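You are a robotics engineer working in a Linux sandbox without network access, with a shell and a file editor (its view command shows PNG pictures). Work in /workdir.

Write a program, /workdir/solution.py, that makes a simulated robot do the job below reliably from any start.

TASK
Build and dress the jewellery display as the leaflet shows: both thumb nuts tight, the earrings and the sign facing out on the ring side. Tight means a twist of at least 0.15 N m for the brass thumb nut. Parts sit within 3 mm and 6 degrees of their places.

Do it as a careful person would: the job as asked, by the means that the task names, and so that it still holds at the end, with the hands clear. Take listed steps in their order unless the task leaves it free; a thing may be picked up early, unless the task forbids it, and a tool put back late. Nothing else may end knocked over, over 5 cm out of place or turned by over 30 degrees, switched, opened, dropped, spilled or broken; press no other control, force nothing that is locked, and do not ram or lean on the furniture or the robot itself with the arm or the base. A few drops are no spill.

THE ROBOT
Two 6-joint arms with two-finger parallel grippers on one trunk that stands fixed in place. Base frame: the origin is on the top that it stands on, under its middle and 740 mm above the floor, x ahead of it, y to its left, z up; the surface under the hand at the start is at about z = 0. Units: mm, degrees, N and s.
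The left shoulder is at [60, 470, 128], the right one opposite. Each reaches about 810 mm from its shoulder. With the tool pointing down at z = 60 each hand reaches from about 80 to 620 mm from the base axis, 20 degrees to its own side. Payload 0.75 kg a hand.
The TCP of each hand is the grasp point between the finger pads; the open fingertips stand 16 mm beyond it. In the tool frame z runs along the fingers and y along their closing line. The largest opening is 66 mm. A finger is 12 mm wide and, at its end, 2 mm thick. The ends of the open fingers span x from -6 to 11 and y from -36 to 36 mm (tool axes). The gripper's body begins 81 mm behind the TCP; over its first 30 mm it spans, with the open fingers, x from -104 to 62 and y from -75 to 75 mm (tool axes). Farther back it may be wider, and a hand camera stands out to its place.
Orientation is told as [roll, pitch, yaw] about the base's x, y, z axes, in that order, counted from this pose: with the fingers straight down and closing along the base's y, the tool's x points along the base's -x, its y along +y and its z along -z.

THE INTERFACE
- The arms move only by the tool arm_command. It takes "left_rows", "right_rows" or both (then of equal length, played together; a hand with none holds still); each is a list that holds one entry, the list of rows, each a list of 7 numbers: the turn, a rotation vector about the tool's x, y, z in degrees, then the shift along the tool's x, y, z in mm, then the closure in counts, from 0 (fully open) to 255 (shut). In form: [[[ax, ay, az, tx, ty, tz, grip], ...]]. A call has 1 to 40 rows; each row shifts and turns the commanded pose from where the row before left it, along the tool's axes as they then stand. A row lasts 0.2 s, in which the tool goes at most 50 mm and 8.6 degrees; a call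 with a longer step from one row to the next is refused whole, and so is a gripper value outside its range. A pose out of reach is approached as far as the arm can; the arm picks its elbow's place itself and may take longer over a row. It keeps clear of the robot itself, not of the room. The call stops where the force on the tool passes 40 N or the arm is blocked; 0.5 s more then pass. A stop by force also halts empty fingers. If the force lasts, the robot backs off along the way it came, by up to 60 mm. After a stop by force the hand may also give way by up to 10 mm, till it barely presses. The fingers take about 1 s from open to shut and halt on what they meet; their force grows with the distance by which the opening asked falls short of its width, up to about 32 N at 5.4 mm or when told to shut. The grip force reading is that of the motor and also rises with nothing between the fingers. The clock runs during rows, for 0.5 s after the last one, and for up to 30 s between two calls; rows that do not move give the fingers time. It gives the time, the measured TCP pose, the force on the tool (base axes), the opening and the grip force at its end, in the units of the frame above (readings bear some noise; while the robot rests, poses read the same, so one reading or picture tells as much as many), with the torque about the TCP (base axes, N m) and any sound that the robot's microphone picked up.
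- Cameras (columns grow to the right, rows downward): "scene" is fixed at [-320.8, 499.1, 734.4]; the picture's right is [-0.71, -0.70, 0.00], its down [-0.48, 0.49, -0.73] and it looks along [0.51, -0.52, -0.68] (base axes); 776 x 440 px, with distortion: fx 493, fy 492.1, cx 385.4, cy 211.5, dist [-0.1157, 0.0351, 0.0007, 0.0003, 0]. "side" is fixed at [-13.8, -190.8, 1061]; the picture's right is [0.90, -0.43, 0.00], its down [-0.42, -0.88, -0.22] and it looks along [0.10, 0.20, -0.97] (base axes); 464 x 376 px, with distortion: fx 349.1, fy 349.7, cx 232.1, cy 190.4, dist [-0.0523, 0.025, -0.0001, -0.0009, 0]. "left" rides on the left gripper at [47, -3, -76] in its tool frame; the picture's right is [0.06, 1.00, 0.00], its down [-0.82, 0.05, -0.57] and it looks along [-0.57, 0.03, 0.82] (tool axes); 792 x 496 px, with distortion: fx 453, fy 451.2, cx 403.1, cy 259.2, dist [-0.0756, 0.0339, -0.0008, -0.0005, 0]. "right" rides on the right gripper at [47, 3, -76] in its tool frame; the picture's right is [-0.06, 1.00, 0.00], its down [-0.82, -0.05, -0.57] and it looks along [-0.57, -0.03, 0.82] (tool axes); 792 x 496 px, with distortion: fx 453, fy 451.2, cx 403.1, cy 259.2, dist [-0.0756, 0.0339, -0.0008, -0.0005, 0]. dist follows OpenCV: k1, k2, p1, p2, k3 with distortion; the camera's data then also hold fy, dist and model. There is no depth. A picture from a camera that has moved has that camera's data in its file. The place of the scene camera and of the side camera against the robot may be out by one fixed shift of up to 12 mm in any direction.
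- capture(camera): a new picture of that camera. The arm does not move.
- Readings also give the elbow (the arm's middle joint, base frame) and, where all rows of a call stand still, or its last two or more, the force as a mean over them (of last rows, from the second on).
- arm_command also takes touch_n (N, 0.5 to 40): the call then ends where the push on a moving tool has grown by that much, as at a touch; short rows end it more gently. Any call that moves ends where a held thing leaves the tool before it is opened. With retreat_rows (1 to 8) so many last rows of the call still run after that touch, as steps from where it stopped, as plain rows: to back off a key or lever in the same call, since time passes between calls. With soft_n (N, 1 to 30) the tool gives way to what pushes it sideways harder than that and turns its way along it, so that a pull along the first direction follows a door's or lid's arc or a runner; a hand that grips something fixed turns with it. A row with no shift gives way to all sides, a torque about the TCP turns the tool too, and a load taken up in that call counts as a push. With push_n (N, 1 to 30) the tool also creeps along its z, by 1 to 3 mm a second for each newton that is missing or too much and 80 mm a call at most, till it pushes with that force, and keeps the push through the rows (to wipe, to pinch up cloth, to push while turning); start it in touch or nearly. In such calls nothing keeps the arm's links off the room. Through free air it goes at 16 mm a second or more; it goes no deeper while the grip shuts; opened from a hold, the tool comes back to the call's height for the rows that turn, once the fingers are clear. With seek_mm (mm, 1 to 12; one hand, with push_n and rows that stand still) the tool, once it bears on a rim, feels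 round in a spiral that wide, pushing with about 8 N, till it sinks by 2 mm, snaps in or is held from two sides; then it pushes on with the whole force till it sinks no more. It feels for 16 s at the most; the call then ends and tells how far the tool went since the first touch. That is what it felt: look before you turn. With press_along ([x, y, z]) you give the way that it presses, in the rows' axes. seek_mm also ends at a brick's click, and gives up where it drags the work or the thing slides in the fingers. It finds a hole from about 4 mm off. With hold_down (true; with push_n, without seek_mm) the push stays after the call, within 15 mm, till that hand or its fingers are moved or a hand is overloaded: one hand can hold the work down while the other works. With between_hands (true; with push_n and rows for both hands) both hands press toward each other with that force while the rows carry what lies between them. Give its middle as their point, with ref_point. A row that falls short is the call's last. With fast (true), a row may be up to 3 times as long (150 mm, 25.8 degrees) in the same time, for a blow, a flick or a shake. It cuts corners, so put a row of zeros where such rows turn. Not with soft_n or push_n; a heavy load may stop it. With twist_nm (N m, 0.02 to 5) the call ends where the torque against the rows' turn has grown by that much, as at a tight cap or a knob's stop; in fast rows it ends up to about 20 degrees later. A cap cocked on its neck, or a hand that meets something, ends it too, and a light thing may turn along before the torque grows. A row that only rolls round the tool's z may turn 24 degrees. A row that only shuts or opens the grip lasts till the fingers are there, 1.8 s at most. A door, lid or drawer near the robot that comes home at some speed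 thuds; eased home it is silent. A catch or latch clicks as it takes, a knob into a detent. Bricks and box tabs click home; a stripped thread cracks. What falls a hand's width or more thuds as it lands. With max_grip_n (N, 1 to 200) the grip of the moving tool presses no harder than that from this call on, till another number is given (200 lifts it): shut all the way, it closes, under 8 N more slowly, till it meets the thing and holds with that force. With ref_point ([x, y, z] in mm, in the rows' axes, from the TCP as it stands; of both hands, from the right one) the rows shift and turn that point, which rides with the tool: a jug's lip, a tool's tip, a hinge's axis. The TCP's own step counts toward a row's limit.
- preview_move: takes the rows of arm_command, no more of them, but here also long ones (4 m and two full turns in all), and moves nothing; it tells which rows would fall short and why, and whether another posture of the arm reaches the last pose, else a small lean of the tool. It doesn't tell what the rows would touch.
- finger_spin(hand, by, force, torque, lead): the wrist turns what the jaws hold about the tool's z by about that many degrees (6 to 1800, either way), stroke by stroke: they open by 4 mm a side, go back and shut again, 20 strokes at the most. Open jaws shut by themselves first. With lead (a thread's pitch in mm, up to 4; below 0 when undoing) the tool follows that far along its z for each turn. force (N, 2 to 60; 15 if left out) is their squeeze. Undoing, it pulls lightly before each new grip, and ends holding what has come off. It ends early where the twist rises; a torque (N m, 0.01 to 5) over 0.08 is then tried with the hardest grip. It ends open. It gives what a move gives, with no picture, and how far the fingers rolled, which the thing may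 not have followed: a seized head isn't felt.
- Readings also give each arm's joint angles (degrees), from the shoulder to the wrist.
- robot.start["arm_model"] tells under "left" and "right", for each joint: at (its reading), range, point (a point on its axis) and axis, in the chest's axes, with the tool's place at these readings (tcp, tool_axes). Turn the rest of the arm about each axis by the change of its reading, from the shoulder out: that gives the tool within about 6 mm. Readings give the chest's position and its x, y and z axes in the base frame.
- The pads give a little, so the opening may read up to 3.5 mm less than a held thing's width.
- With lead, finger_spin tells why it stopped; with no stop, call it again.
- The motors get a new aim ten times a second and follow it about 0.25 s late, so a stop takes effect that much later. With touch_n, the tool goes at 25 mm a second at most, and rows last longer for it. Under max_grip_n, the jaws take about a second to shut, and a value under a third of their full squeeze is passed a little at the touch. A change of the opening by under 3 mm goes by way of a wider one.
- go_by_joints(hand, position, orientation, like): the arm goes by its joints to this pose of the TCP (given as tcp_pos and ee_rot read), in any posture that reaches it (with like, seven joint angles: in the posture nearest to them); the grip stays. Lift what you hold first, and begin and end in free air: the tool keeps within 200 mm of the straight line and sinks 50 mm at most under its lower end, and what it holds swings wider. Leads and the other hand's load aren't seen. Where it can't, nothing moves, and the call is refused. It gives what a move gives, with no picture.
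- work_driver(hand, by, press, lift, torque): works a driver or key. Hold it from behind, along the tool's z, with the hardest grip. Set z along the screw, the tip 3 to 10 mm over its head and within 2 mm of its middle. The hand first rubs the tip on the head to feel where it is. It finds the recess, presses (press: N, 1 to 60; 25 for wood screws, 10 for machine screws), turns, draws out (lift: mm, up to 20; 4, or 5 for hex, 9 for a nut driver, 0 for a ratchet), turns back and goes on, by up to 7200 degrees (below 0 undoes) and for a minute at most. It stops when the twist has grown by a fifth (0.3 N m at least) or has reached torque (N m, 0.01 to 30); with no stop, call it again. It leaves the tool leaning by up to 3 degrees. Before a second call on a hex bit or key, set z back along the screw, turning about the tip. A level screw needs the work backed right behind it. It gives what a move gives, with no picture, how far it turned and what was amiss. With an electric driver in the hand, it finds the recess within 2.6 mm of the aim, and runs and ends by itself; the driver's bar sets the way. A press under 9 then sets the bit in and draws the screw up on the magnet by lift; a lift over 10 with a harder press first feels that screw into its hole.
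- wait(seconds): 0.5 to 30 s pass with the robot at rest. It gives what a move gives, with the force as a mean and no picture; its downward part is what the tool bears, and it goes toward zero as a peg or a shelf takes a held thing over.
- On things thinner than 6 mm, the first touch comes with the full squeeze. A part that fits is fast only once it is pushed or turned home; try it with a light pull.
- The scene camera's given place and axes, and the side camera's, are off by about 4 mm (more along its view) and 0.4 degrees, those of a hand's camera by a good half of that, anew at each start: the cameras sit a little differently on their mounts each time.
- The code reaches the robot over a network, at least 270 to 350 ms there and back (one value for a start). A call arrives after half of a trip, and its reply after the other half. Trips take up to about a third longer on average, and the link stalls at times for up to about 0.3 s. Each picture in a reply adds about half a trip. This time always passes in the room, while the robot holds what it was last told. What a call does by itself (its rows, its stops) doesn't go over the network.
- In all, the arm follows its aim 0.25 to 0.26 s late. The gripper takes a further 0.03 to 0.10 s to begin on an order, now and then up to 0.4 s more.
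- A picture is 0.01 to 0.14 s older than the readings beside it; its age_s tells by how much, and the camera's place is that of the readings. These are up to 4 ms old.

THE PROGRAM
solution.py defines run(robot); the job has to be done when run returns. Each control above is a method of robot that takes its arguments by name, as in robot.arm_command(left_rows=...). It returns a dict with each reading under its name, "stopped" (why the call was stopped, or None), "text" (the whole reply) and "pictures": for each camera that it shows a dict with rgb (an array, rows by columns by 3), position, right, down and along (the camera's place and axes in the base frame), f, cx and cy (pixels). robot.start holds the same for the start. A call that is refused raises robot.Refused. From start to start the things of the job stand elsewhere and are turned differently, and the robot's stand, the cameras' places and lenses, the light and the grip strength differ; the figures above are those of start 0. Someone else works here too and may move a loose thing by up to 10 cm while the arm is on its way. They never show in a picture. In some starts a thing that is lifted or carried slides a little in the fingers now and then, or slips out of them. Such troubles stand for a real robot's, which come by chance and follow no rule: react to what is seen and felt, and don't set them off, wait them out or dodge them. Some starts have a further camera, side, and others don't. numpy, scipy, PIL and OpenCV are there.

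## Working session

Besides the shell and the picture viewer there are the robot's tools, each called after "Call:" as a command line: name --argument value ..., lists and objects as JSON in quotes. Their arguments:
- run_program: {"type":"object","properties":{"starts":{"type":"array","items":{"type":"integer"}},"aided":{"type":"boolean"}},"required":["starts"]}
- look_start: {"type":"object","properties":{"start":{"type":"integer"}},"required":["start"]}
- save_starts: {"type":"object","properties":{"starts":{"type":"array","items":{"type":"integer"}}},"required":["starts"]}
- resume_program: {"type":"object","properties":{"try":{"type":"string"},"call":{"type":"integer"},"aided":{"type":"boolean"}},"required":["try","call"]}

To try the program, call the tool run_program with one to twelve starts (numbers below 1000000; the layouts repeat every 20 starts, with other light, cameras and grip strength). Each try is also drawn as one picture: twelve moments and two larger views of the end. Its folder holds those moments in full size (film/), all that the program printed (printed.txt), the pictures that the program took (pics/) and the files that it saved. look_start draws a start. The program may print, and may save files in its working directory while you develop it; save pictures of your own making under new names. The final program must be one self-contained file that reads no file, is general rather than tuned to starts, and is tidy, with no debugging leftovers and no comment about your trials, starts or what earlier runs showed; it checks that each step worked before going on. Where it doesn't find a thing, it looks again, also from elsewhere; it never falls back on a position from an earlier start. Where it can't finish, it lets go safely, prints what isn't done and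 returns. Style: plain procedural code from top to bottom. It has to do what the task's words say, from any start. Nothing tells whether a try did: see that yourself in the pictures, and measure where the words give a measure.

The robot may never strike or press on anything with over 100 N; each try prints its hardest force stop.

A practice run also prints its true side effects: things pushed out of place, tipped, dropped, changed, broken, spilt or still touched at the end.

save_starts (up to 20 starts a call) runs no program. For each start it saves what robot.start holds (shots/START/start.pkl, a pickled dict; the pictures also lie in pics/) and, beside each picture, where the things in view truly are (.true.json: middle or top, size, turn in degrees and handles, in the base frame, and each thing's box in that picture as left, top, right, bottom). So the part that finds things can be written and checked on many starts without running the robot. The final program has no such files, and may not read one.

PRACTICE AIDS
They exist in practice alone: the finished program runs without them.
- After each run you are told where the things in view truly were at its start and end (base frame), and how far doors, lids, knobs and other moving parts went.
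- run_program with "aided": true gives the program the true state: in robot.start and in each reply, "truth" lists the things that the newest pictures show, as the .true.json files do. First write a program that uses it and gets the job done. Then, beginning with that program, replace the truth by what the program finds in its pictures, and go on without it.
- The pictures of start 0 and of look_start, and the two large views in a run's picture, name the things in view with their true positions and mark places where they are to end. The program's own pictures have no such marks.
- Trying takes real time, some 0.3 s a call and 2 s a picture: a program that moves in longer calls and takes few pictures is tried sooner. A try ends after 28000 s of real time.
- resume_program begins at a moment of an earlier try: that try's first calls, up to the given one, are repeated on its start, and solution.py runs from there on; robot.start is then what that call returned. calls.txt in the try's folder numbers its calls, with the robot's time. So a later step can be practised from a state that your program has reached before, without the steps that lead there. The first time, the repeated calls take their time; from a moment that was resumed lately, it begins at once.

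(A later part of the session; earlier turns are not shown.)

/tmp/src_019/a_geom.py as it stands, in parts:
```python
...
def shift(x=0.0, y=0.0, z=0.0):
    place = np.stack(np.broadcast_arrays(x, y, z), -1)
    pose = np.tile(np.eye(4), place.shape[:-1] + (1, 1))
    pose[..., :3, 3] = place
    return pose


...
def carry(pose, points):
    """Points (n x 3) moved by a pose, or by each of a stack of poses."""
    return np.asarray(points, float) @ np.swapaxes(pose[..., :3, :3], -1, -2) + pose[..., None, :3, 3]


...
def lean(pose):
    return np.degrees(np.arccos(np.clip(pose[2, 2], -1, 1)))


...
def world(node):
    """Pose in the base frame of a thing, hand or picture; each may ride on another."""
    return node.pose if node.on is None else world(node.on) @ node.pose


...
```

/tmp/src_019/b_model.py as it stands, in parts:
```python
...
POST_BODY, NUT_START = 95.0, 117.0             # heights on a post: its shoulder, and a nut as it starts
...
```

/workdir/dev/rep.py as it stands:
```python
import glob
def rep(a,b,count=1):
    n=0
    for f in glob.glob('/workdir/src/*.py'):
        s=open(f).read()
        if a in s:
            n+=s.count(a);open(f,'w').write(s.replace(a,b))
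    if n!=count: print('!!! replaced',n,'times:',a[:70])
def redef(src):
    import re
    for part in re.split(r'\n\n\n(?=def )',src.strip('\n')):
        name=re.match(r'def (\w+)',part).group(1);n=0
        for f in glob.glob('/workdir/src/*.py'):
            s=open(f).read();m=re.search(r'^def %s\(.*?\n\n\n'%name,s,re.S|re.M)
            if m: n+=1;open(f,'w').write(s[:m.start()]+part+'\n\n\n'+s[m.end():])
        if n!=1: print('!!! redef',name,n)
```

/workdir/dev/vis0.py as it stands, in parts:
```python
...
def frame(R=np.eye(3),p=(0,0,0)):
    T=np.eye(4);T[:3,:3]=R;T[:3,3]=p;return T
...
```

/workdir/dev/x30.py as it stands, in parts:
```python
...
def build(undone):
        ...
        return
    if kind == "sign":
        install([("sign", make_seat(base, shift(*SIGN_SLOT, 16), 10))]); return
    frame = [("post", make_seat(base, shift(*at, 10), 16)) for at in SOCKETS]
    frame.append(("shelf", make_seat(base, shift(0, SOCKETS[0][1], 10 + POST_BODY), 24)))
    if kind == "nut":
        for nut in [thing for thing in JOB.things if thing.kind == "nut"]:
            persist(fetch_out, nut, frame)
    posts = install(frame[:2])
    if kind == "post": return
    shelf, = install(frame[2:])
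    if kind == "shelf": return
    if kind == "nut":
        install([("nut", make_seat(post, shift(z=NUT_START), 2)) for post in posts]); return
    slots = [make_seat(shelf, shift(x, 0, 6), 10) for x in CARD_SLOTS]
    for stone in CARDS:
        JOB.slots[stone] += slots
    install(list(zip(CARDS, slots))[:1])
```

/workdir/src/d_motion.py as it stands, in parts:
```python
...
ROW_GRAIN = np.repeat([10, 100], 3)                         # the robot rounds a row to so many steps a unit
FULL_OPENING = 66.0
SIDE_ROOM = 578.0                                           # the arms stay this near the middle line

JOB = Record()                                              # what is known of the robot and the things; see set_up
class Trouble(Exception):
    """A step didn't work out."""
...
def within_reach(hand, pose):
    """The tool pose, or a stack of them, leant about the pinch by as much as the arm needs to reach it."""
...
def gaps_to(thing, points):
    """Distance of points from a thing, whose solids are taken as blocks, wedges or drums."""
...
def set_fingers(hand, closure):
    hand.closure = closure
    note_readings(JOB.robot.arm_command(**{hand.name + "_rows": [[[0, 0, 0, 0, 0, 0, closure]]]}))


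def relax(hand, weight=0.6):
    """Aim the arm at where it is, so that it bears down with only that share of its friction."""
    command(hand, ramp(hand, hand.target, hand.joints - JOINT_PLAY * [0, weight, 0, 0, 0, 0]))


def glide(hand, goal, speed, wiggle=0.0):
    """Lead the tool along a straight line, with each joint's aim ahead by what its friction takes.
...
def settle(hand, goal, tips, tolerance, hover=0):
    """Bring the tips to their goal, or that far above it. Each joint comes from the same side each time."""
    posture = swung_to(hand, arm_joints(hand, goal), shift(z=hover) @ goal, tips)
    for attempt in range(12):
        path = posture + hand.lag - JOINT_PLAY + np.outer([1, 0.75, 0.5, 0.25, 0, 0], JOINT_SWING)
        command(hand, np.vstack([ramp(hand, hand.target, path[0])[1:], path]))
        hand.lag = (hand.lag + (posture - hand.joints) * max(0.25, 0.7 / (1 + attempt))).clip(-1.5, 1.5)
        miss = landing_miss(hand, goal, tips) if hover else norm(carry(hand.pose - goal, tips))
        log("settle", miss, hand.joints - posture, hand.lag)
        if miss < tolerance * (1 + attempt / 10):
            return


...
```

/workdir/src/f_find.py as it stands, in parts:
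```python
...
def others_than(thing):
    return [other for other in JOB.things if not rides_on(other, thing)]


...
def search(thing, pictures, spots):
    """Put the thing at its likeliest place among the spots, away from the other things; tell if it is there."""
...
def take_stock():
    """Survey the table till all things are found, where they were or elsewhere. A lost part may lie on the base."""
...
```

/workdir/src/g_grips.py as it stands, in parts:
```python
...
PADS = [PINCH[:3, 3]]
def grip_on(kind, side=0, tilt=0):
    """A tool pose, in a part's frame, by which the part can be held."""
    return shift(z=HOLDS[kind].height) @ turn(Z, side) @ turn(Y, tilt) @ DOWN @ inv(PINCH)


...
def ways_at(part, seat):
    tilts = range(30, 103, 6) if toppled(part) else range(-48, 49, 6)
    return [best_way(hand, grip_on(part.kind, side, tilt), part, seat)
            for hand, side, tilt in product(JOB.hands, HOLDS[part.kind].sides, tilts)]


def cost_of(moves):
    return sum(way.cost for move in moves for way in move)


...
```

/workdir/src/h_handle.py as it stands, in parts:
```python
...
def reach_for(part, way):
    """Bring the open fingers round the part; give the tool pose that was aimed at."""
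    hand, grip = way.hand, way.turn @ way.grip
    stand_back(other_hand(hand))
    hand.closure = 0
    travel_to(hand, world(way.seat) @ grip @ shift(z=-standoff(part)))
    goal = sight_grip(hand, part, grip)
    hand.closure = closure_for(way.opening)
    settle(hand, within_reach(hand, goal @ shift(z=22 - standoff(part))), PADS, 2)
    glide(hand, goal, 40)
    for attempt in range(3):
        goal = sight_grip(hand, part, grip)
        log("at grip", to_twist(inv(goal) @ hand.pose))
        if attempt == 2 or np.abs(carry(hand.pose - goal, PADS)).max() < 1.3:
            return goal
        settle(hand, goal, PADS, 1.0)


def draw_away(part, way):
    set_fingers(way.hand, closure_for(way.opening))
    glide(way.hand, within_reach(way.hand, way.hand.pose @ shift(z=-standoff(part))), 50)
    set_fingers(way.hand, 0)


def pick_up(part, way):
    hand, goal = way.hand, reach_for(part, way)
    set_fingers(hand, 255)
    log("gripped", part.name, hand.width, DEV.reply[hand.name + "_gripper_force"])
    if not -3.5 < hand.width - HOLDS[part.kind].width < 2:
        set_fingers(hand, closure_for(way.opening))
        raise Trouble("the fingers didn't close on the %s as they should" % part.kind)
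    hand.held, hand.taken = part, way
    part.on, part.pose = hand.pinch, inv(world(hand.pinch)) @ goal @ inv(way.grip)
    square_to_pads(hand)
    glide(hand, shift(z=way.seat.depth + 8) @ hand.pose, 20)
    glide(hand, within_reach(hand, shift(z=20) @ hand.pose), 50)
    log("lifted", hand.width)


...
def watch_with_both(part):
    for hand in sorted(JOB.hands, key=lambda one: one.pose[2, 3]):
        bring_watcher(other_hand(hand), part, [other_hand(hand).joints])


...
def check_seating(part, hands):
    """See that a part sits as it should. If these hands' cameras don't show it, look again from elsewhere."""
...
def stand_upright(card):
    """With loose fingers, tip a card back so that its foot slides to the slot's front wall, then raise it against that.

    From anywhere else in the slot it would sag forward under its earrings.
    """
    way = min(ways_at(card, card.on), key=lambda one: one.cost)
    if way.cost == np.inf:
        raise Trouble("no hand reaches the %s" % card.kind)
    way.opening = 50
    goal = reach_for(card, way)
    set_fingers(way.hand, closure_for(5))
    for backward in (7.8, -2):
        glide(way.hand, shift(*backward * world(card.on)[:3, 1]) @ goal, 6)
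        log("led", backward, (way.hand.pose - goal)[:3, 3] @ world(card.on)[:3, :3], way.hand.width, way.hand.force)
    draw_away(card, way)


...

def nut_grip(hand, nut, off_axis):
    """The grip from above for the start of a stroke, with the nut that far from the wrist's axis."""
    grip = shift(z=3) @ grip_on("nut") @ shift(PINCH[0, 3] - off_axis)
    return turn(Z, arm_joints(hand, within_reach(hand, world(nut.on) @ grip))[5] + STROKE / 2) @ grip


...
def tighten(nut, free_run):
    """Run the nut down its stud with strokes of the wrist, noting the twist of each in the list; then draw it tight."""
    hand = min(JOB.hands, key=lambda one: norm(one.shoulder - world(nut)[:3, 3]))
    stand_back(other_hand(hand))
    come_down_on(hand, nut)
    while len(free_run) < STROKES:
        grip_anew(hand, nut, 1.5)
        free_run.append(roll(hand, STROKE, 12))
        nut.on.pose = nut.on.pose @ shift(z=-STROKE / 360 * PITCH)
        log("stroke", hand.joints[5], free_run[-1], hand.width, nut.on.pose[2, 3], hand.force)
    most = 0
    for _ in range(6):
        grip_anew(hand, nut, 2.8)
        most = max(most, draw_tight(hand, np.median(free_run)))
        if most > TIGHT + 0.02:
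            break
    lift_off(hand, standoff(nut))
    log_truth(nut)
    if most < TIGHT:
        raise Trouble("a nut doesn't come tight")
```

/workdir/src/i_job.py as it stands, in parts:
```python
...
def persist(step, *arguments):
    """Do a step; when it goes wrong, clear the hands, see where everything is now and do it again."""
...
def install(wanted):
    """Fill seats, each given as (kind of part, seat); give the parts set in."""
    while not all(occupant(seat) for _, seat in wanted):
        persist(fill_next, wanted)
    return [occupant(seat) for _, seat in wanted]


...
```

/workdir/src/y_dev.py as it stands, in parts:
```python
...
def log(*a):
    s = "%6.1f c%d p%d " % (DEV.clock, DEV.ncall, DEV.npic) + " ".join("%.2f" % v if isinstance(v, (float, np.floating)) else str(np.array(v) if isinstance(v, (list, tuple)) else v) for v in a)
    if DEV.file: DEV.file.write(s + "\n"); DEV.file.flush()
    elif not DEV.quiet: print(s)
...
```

```bash
cd /workdir && python - <<'E'
import sys; sys.path.insert(0,'dev')
from rep import rep, redef
rep('''        if miss < tolerance * (1 + attempt / 10):
            return
''','''        if miss < tolerance * (1 + attempt / 10) or hand.force[2] > BEARING:
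            return
''')
rep('''FULL_OPENING = 66.0
''','''FULL_OPENING = 66.0
BEARING = 18.0                                              # N; over this push from below, the hand is in touch
''')
rep('''    hand, goal = way.hand, reach_for(part, way)
    set_fingers(hand, 255)
''','''    hand, goal = way.hand, reach_for(part, way)
    if hand.force[2] > BEARING / 2:
        relax(hand, 0)
    set_fingers(hand, 255)
''')
rep('''        if attempt == 2 or np.abs(carry(hand.pose - goal, PADS)).max() < 1.3:
''','''        if attempt == 2 or np.abs(carry(hand.pose - goal, PADS)).max() < (3 if hand.force[2] > BEARING else 1.3):
''')
rep('''def nut_grip(''','''def nearest_hand(thing):
    return min(JOB.hands, key=lambda hand: norm(hand.shoulder - world(thing)[:3, 3]))


def draw_near(post):
    """If the wrist couldn't stand upright over a post, as turning its nut needs, pull the base nearer by that post."""
    hand, base = nearest_hand(post), JOB.base
    ways = (np.array([hand.shoulder, base.pose[:3, 3]]) - world(post)[:3, 3]) * [[1, 1, 0], [-1, -1, 0]]
    course = [0.7, 0.3] / norm(ways, axis=1) @ ways         # partly lengthways, so that the base turns little
    pulls = [shift(*length * course / norm(course)) for length in (38, 28, 18)]
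    pulls = [pull for pull in pulls if all(gaps_to(thing, carry(pull @ base.pose, base.shape.points)).min() > 15
                                           for thing in others_than(base))]
    slant = 180 - lean(within_reach(hand, world(post) @ shift(z=NUT_START) @ grip_on("nut")))
    log("slant", slant, len(pulls))
    if slant > 5 and pulls:
        way = easiest_way(post)
        reach_for(post, way)
        set_fingers(way.hand, 255)
        glide(way.hand, pulls[0] @ way.hand.pose, 12)
        log("pulled", pulls[0][:2, 3], way.hand.force, way.hand.width)
        base.pose = pulls[0] @ base.pose
        relax(way.hand)
        draw_away(post, way)
        take_stock()
        watch_with_both(post)
        check_seating(post, JOB.hands)


def nut_grip(''')
rep('''    hand = min(JOB.hands, key=lambda one: norm(one.shoulder - world(nut)[:3, 3]))
''','''    hand = nearest_hand(nut)
''')
rep('''    way = min(ways_at(card, card.on), key=lambda one: one.cost)
    if way.cost == np.inf:
        raise Trouble("no hand reaches the %s" % card.kind)
''','''    way = easiest_way(card)
''')
rep('''def cost_of(''','''def easiest_way(part):
    way = min(ways_at(part, part.on), key=lambda one: one.cost)
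    if way.cost == np.inf:
        raise Trouble("no hand reaches the %s" % part.kind)
    return way


def cost_of(''')
rep('''    posts = install(frame[:2])
''','''    for post in install(frame[:2]):
        persist(draw_near, post)
    posts = install(frame[:2])              # anew, should the pull have unseated one
''')
E
grep "recheck base" runs/024_start1010/log.txt | cut -c1-100; grep -B4 -E "TROUBLE the turq" runs/024_start1000/log.txt | grep -v SNAP | cut -c1-250; grep -B6 TROUBLE runs/024_start1003/log.txt | grep -v SNAP | cut -c1-200; python - <<'E'
import glob,re,numpy as np
F=[]
for r in glob.glob('/workdir/runs/02[14]*'):
    tr={int(l.split()[0]):l for l in open(r+'/trace.txt')}
    f=[eval(re.search(r'(\[\[.*?\d\]) \[',tr[int(l.split()[1][1:])]).group(1))[2][2] for l in open(r+'/log.txt') if ' settle ' in l]
    if f: F.append((r.split('start')[1],round(np.median(f)),round(np.percentile(f,95)),round(max(f))))
print(F)
E
```

```text
 192.1 c75 p34 recheck base [444.69 -53.15   0.08   0.12   0.05 -93.59]
1438.2 c678 p196 recheck base [ 459.67  -57.2    -0.23    0.07   -0.1  -100.28]
1531.1 c723 p215 recheck base [ 460.08  -57.53    0.31    0.     -0.02 -100.51]
1627.9 c768 p234 recheck base [ 460.19  -57.45   -0.18   -0.02    0.12 -100.66]
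1614.3 c791 p239 measure [-0.73 -0.51 -0.39] [ 0.16  0.79 -0.49] | turquoise 0.70/0.70 base 0.97/0.37 shelf 0.72/0.69 post 0.00/0.00 post 0.00/0.00 | turquoise 0.41/0.84 base 0.92/0.75 shelf 0.62/0.83 post 0.75/0.09 post 0.00/0.00
1614.3 c791 p239 placed turquoise [ 0.18  0.72 -5.01  5.11 -2.28 -0.24]
1614.3 c791 p239 TRUTH turquoise earring card [-56.  42. 144.] -180.00 {'tilt': 7}
1614.3 c791 p239 TROUBLE the turquoise doesn't sit right 
 372.5 c151 p61 pressed [-0.33  0.18  0.18 -0.12 -0.07  0.28] [ 3.5 -3.4  9.7]
 374.1 c154 p63 measure [ 0.2   0.16 -0.47] [ 0.31  0.24 -0.31] | cone 0.16/0.66 base 0.94/0.12 | cone 0.24/0.67 base 0.94/0.66
 374.1 c154 p63 seen [  2.97   0.37   7.27   0.38 -27.02   0.56] [-1.8  3.9 -0.8]
 378.0 c157 p65 measure [ 0.23  0.46 -0.66] [ 0.59  0.29 -0.19] | cone 0.30/0.66 base 0.94/0.13 | cone 0.29/0.73 base 0.94/0.66
 378.0 c157 p65 TROUBLE the cone isn't where it was expected 
[('37', 3, 4, 4), ('1002', 3, 4, 5), ('1010', 3, 6, 12), ('53', 3, 4, 7), ('56', 3, 4, 5), ('1006', 3, 13, 15), ('33', 3, 4, 8), ('45', 3, 4, 4), ('1004', 3, 6, 7), ('1005', 3, 4, 5), ('39', 3, 4, 5), ('1008', 3, 4, 6), ('36', 3, 4, 5), ('32', 3, 18, 25), ('38', 3, 4, 5), ('1000', 3, 20, 26), ('1007', 3, 4, 9), ('1009', 3, 4, 11), ('1001', 3, 4, 5), ('50', 3, 4, 7), ('1003', 3, 4, 5), ('31', 3, 4, 6), ('52', 2, 4, 4)]
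```

```bash
cd /workdir; cat build.sh final.sh; wc -l src/*; cat src/d_motion.py
```

```text
#!/bin/bash
# build.sh [experiment]: development build
cd /workdir; (cat src/[a-y]_*.py; [ -n "$1" ] && cat dev/$1.py; echo; echo "run = wrap(run)") > solution.py; python -m py_compile solution.py
#!/bin/bash
# final.sh: the finished program, without any development aid
cd /workdir; python - <<'PY'
import glob,re
s=''.join(open(f).read() for f in sorted(glob.glob('src/[a-i]_*.py')))
s=''.join(l for l in s.splitlines(True) if not re.match(r'\s*(if .*: )?(log|snapshot|log_truth)\(',l))
open('solution.py','w').write(s.rstrip('\n')+'\n')
PY
python -m py_compile solution.py; python dev/names.py solution.py long; wc solution.py
   89 src/a_geom.py
  119 src/b_model.py
  243 src/c_vision.py
  349 src/d_motion.py
  223 src/e_look.py
  179 src/f_find.py
  106 src/g_grips.py
  355 src/h_handle.py
  156 src/i_job.py
   72 src/y_dev.py
 1891 total
# ---------------------------------------------------------------------------
# The arms: kinematics, clearance and moves
# ---------------------------------------------------------------------------

ELBOW = (59.5, 0.0, 300.0)
FOREARM, TOOL, WRIST_REACH = 300.0, 199.75, 595.0
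JOINT_LIMITS = np.array([[-150, 150], [-90, 66], [24, 168], [-150, 150], [15, 121], [-166, 166]])
JOINT_SAG = np.array([0, 2.3, 1.8, 2.4, 1.6, 0])            # under the arm's weight, for each metre of lever
JOINT_SWING = np.array([0.9, -2.4, -1.8, 1.05, 0.9, 1.2])   # from where each joint comes to an exact place
JOINT_PLAY = np.array([0.26, -0.68, -0.33, 0.13, 0.03, 0.26])       # how far short of its aim friction then stops it
JOINT_RATES = np.array([25, 25, 30, 40, 40, 40])            # about how far each joint gets in a second
DOWN = turn(Y, 180)
PINCH = shift(3.3, 0, 13)                                   # the spot between the pads that holds a part
ROW_GRAIN = np.repeat([10, 100], 3)                         # the robot rounds a row to so many steps a unit
FULL_OPENING = 66.0
BEARING = 18.0                                              # N; over this push from below, the hand is in touch
SIDE_ROOM = 578.0                                           # the arms stay this near the middle line

JOB = Record()                                              # what is known of the robot and the things; see set_up


class Trouble(Exception):
    """A step didn't work out."""


def make_thing(name, kind, pose, on=None, shape=None):
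    return Record(name=name, kind=kind, shape=shape or SHAPES[kind], pose=pose, on=on)


def lose(thing):
    JOB.things.remove(thing)
    JOB.missing.append(thing)


def make_seat(on, pose, depth):
    """A place for a part, on a thing or on the table, into which it sinks by that depth."""
    return Record(on=on, pose=pose, depth=depth)


def make_hand(name, side, start):
    hand = Record(name=name, side=side, shoulder=np.array([60, 470 * side, 128.0]), on=None, pose=None,
                  offsets=np.zeros(6), stand=np.zeros(3), lag=np.zeros(6), skews=[],
                  closure=0, held=None, taken=None, aim=None, target=None)
    data = start["pictures"][name]
    hand.read_mount = hand.mount = camera_pose({
        "position": [47.2, -3 * side, -75.9], "right": [0.06 * side, 0.9982, 0],
        "down": [-0.817, 0.049 * side, -0.5746], "along": [-0.5736, 0.0345 * side, 0.8184]})
    hand.white, hand.lens = table_tint(data["rgb"]), data
    hand.pinch = Record(name=name + " pinch", pose=PINCH, on=hand)
    hand.jaws = [Record(name=name + " jaw", side=k, pose=None, on=hand) for k in (-1, 1)]
    hand.body = [make_thing(name + " finger", "gripper", np.eye(4), jaw, shape)
                 for jaw in hand.jaws for shape in finger_shape(jaw.side)]
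    hand.body.append(make_thing(name + " gripper", "gripper", np.eye(4), hand))
    return hand


def other_hand(hand):
    return JOB.hands[hand is JOB.hands[0]]


def read_pose(name, reply):
    roll, pitch, yaw = reply[name + "_ee_rot"]
    return shift(*reply[name + "_tcp_pos"]) @ turn(Z, yaw) @ turn(Y, pitch) @ turn(X, roll) @ DOWN


def camera_pose(data):
    pose = shift(*data["position"])
    pose[:3, :3] = Rotation.from_matrix(np.array([data["right"], data["down"], data["along"]]).T).as_matrix()
    return pose


def arm_frames(hand, joints):
    """Poses of the elbow, the wrist and the tool, for one posture or a stack of them."""
    q = np.moveaxis(np.asarray(joints), -1, 0)
    elbow = shift(*hand.shoulder) @ turn(Z, q[0]) @ turn(Y, q[1]) @ shift(*ELBOW)
    wrist = elbow @ turn(Y, q[2]) @ shift(z=FOREARM)
    return elbow, wrist, wrist @ turn(Z, q[3]) @ turn(Y, q[4]) @ turn(Z, q[5]) @ shift(z=TOOL)


def tool_pose(hand, joints):
    return arm_frames(hand, joints)[2]


def arm_joints(hand, pose, least_bend=12.0):
    """The posture for a tool pose, or a stack of them; beyond its reach the arm points at the pose."""
    wrist = pose[..., :3, 3] - TOOL * pose[..., :3, 2] - hand.shoulder
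    upper, crank = norm(ELBOW), np.arctan2(ELBOW[0], ELBOW[2])
    cosine = ((wrist ** 2).sum(-1) - upper ** 2 - FOREARM ** 2) / (2 * upper * FOREARM)
    bend = np.arccos(np.clip(cosine, -1, np.cos(np.radians(least_bend))))
    waist = np.arctan2(wrist[..., 1], wrist[..., 0])
    shoulder = (np.arctan2(norm(wrist[..., :2], axis=-1), wrist[..., 2]) - crank
                - np.arctan2(FOREARM * np.sin(bend), upper + FOREARM * np.cos(bend)))
    m = turn(Y, -np.degrees(shoulder + bend + crank)) @ turn(Z, -np.degrees(waist)) @ pose
    return np.degrees(np.stack([waist, shoulder, bend + crank, np.arctan2(m[..., 1, 2], m[..., 0, 2]),
                                np.arccos(np.clip(m[..., 2, 2], -1, 1)), np.arctan2(m[..., 2, 1], -m[..., 2, 0])], -1))


def within_reach(hand, pose):
    """The tool pose, or a stack of them, leant about the pinch by as much as the arm needs to reach it."""
    length = TOOL + PINCH[2, 3]
    x, y, z = np.moveaxis(carry(inv(pose @ PINCH), [hand.shoulder])[..., 0, :], -1, 0)
    distance, bearing = norm([x, y, z], axis=0), np.degrees(np.arctan2(y, x))
    widest = np.arccos(np.clip((distance ** 2 + length ** 2 - WRIST_REACH ** 2) / (2 * distance * length), -1, 1))
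    excess = np.degrees(np.arccos(-z / distance) - widest).clip(min=0)
    return pose @ PINCH @ turn(Z, bearing) @ turn(Y, -excess) @ turn(Z, -bearing) @ inv(PINCH)


def joint_margin(joints):
    return np.minimum(joints - JOINT_LIMITS[:, 0], JOINT_LIMITS[:, 1] - joints).min(-1)


def true_joints(hand, reading):
    """The arm's true posture, from the tool pose that its motors tell."""
    return arm_joints(hand, shift(*hand.stand) @ reading, 0) + hand.offsets


def reading_at(hand, joints):
    return shift(*-hand.stand) @ tool_pose(hand, np.asarray(joints) - hand.offsets)


def note_pose(hand, reading):
    hand.reading, hand.joints = reading, true_joints(hand, reading)
    hand.pose = tool_pose(hand, hand.joints)


def note_readings(reply):
    for hand in JOB.hands:
        note_pose(hand, read_pose(hand.name, reply))
        hand.width = FULL_OPENING if reply[hand.name + "_width"] > 65 else reply[hand.name + "_width"]
        hand.force = np.array(reply[hand.name + "_wrist_force"])
        hand.torque = np.array(reply[hand.name + "_wrist_torque"])
        for jaw in hand.jaws:
            jaw.pose = shift(y=jaw.side * hand.width / 2)


def arm_balls(hand, joints, width):
    """Balls (centres for each posture, radii) that enclose the fingers, the gripper and the arm."""
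    balls = [(x, k * (width / 2 + y), 16 - back, 0.5) for k in (-1, 1) for back in (0.5, 6, 12, 19, 27, 36)
             for x in (8 + 0.2 * back, 3.5 - 0.08 * back, -1 - 0.36 * back) for y in (0.1 * back, 2 + 0.42 * back)]
    balls += [(x, k * (width / 2 + 15), z, 16) for k in (-1, 1) for x in (-18, 12) for z in (-38, -60)]
    balls += [(x, y, -88, 22) for x in (-16, 8) for y in (-62, -32, 0, 32, 62)]
    balls += [(49, 0, -85, 22), (-92, 0, -115, 38), (-55, 0, -118, 32), (0, 0, -125, 48), (0, 0, -165, 45)]
    groups = [np.array([(-59.5, 0, z, 45) for z in (0, -50)] + [(0, 0, 0, 45)], float),
              np.array([(0, 0, z, 40) for z in range(0, -300, -45)], float), np.array(balls)]
    centres = [carry(frame, group[:, :3]) for frame, group in zip(arm_frames(hand, joints), groups)]
    return np.concatenate(centres, -2), np.concatenate([group[:, 3] for group in groups])


def gaps_to(thing, points):
    """Distance of points from a thing, whose solids are taken as blocks, wedges or drums."""
    local, gaps = carry(inv(world(thing)), points), []
    for (low, high), planes in zip(thing.shape.boxes, thing.shape.hulls):
        offset, half = np.abs(local - (low + high) / 2), (high - low) / 2
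        if len(planes) > 30 and np.isclose(half[0], half[1]):
            offset, half = np.stack([norm(offset[..., :2], axis=-1), offset[..., 2]], -1), half[1:]
        gaps.append(norm((offset - half).clip(min=0), axis=-1) + (offset - half).max(-1).clip(max=0))
        if len(planes) == 5:
            gaps[-1] = np.maximum(gaps[-1], (local @ planes[:, :3].T + planes[:, 3]).max(-1))
    return np.min(gaps, 0)


def clearance(hand, joints, width, load=None, skip=(), beside=(), floor=0.0):
    """For each posture, the least gap (up to 60 mm) to the table, the things and the other arm's postures."""
    centres, radii = arm_balls(hand, np.atleast_2d(joints), width)
    if load is not None:
        skin = load.shape.points[load.shape.sharp]
        skin = carry(inv(hand.pose) @ world(load), skin[::len(skin) // 90 + 1])
        centres = np.concatenate([centres, carry(tool_pose(hand, np.atleast_2d(joints)), skin)], 1)
        radii = np.r_[radii, np.ones(len(skin))]
    radii = np.broadcast_to(radii, centres.shape[:2])
    gaps = (np.minimum(centres[..., 2] - floor, SIDE_ROOM - np.abs(centres[..., 1])) - radii).clip(max=60)
    for thing in JOB.things:
        if thing is not load and thing not in skip:
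            middle = carry(world(thing), [thing.shape.middle])
            near = norm(centres - middle, axis=-1) - radii < thing.shape.radius + 60
            gaps[near] = np.minimum(gaps[near], gaps_to(thing, centres[near]) - radii[near])
    for posture in beside:
        others, sizes = arm_balls(other_hand(hand), posture, FULL_OPENING)
        between = cdist(centres.reshape(-1, 3), others) - sizes
        gaps = np.minimum(gaps, between.min(1).reshape(gaps.shape) - radii - 20)
    overhead = norm((arm_frames(hand, joints)[1][..., :3, 3] - hand.shoulder)[..., :2], axis=-1)
    return np.minimum(gaps.min(1), overhead - 90)       # over its shoulder, the wrist can't be steered


def sag(hand, joints):
    heights = tool_pose(hand, np.asarray(joints)[..., None, :] + 0.01 * np.eye(7, 6))[..., 2, 3]
    return JOINT_SAG * np.degrees(heights[..., 6:] - heights[..., :6]) / 10


def note_aim(hand, aim):
    """Take this as the commanded pose; the target is the posture in which it leaves the arm."""
    hand.aim, hand.target = aim, true_joints(hand, aim)
    for _ in range(5):
        hand.target = true_joints(hand, aim) + sag(hand, hand.target)


def send(hand, postures):
    """Lead the arm through the postures, a row for each; tell why it stopped, if it did."""
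    poses = reading_at(hand, postures - sag(hand, postures))
    for batch in np.array_split(poses, -(-len(poses) // 40)):
        rows, aim = [], hand.aim
        for pose in batch:
            step = np.round(to_twist(inv(aim) @ pose) * ROW_GRAIN) / ROW_GRAIN
            rows.append([*map(float, np.roll(step, 3)), int(hand.closure)])
            aim = aim @ from_twist(step)
        reply = JOB.robot.arm_command(**{hand.name + "_rows": [rows]})
        stopped = reply["stopped"] or ("out of reach" if "out of reach" in reply["text"] else None)
        note_readings(reply)
        note_aim(hand, hand.reading if stopped else aim)
        if stopped:
            return stopped
    return None


def take_charge(hand):
    """Send the hand to a given pose near by, which makes its commanded pose known."""
    place = [round(value) for value in hand.reading[:3, 3] + [0, 20 * hand.side, 20]]
    note_readings(JOB.robot.go_by_joints(hand=hand.name, position=place, orientation=[0, 0, 0]))
    note_aim(hand, shift(*place) @ DOWN)


def command(hand, postures):
    stopped = send(hand, postures)
    part = hand.held
    if part and ("left the tool" in (stopped or "") or hand.width < HOLDS[part.kind].width - 8):
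        lose(part)
        hand.held = None
        raise Trouble("the %s has slipped out of the fingers" % part.kind)
    if stopped:
        raise Trouble(stopped)


def ramp(hand, start, end, pace=1.0):
    """Postures from one to another that start and end gently and keep within what a row may do."""
    poses = tool_pose(hand, np.linspace(start, end, 9))
    steps = np.array([to_twist(step) for step in inv(poses[:-1]) @ poses[1:]])
    rows = 8 * max(norm(steps[:, :3], axis=1).max() / 45, norm(steps[:, 3:], axis=1).max() / 8.2) / pace
    count = int(np.ceil(rows)) + 2
    speeds = np.minimum(np.minimum(np.arange(1, count + 1), np.arange(count, 0, -1)), 3)
    return start + (end - start) * np.cumsum(speeds)[:, None] / speeds.sum()


def plan_route(hand, goal, leeway):
    """Postures that lead to the goal and keep well clear of everything but at the two ends; None if there are none."""
    ends, beside = np.array([hand.joints, goal]), [other_hand(hand).joints]
    end_gaps = clearance(hand, ends, hand.width, hand.held, beside=beside)

    def shortfall(postures):
        away = cdist(tool_pose(hand, postures)[:, :3, 3], tool_pose(hand, ends)[:, :3, 3])
        wanted = (end_gaps - 0.2 * np.abs(end_gaps) - 1 + 0.25 * (away - 30).clip(min=0)).min(1).clip(max=25)
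        return (wanted - clearance(hand, postures, hand.width, hand.held, beside=beside)).clip(min=0)

    raised = arm_joints(hand, shift(z=[[30], [60], [95], [135], [190], [250]]) @ tool_pose(hand, ends), 20)
    scattered = np.linspace(*ends, 70) + JOB.random.normal([0, -15, 0, 0, 0, 0], [15, 15, 20, 15, 15, 30], (70, 6))
    stops = np.vstack([*(ends + wrapped(raised - ends)), scattered]).clip(*JOINT_LIMITS.T)
    stops = np.vstack([ends, stops[shortfall(stops) < 6]])
    costs, shortfalls = cdist(stops / JOINT_RATES, stops / JOINT_RATES) + 0.6, {}
    while True:
        route, previous = [1], dijkstra(costs, indices=0, return_predecessors=True)[1]
        while route[0] != 0:
            route.insert(0, previous[route[0]])
        legs = list(zip(route, route[1:]))
        if all(leg in shortfalls for leg in legs):
            break
        for a, b in set(legs) - set(shortfalls):
            count = int(np.abs((stops[b] - stops[a]) * [10, 10, 7, 5, 5, 2.5]).max() / 20) + 3
            shortfalls[a, b] = shortfall(np.linspace(stops[a], stops[b], count)).max()
            costs[a, b] += 2 * shortfalls[a, b]
    if max(shortfalls[leg] for leg in legs) > 1 or len(shortfalls) > 100: log("route", len(legs), len(shortfalls), [shortfalls[leg] for leg in legs], end_gaps)
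    return list(stops[route[1:]]) if max(shortfalls[leg] for leg in legs) < leeway else None


def follow(hand, route):
    hand.lag = np.zeros(6)
    command(hand, np.vstack([ramp(hand, a, b) for a, b in zip([hand.target] + route, route)] + 2 * route[-1:]))


def travel(hand, goal):
    route = plan_route(hand, goal, 10) or plan_route(hand, goal, 15)
    if route is None:
        raise Trouble("no clear way for the %s arm" % hand.name)
    follow(hand, route)


def travel_to(hand, pose):
    travel(hand, arm_joints(hand, within_reach(hand, pose)))


def closure_for(width):
    return round(max(0, FULL_OPENING - width) / FULL_OPENING * 255)


def set_fingers(hand, closure):
    hand.closure = closure
    note_readings(JOB.robot.arm_command(**{hand.name + "_rows": [[[0, 0, 0, 0, 0, 0, closure]]]}))


def relax(hand, weight=0.6):
    """Aim the arm at where it is, so that it bears down with only that share of its friction."""
    command(hand, ramp(hand, hand.target, hand.joints - JOINT_PLAY * [0, weight, 0, 0, 0, 0]))


def glide(hand, goal, speed, wiggle=0.0):
    """Lead the tool along a straight line, with each joint's aim ahead by what its friction takes.

    With a wiggle, the wrist stirs the fingertips in a spiral that grows to that radius.
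    """
    start = tool_pose(hand, hand.joints)
    twist = to_twist(inv(start) @ goal)
    count = int(max(norm(twist[:3]) / (0.2 * speed), norm(twist[3:]) / 3)) + 1
    path = arm_joints(hand, np.array([start @ from_twist(twist * min(1, (k + 1) / count)) for k in range(count + 1)]))
    path += np.abs(JOINT_PLAY) * np.tanh((path[-1] - hand.joints) / 0.5)
    spiral = np.degrees(wiggle / TOOL) * np.linspace(0.2, 1, count) * np.exp(1.1j * np.arange(count))
    path[:-1, 3:5] += np.c_[spiral.real / np.sin(np.radians(hand.joints[4])), spiral.imag]
    command(hand, path)


def swung_to(hand, joints, goal, tips):
    """The posture in which the shoulder alone has brought the tips (points on the tool) to their height at the goal."""
    for _ in range(3):
        place, wanted = carry(np.array([tool_pose(hand, joints), goal]), tips).mean(1)
        joints = joints + [0, np.degrees((place - wanted)[2] / norm((place - hand.shoulder)[:2])), 0, 0, 0, 0]
    return joints


def landing_miss(hand, goal, tips):
    """How far from their goal the tips would land if the shoulder alone lowered them."""
    return norm(carry(tool_pose(hand, swung_to(hand, hand.joints, goal, tips)) - goal, tips), axis=1).max()


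def settle(hand, goal, tips, tolerance, hover=0):
    """Bring the tips to their goal, or that far above it. Each joint comes from the same side each time."""
    posture = swung_to(hand, arm_joints(hand, goal), shift(z=hover) @ goal, tips)
    for attempt in range(12):
        path = posture + hand.lag - JOINT_PLAY + np.outer([1, 0.75, 0.5, 0.25, 0, 0], JOINT_SWING)
        command(hand, np.vstack([ramp(hand, hand.target, path[0])[1:], path]))
        hand.lag = (hand.lag + (posture - hand.joints) * max(0.25, 0.7 / (1 + attempt))).clip(-1.5, 1.5)
        miss = landing_miss(hand, goal, tips) if hover else norm(carry(hand.pose - goal, tips))
        log("settle", miss, hand.joints - posture, hand.lag)
        if miss < tolerance * (1 + attempt / 10) or hand.force[2] > BEARING:
            return


def lower(hand, goal, tips):
    """Lower the tips by the shoulder alone, while friction holds the other joints where they have settled."""
    start, way = hand.joints - JOINT_PLAY * [0, 1, 0, 0, 0, 0], swung_to(hand, hand.joints, goal, tips) - hand.joints
    command(hand, start + np.outer([0, 0.3, 0.6, 0.8, 1, 1], way))
```

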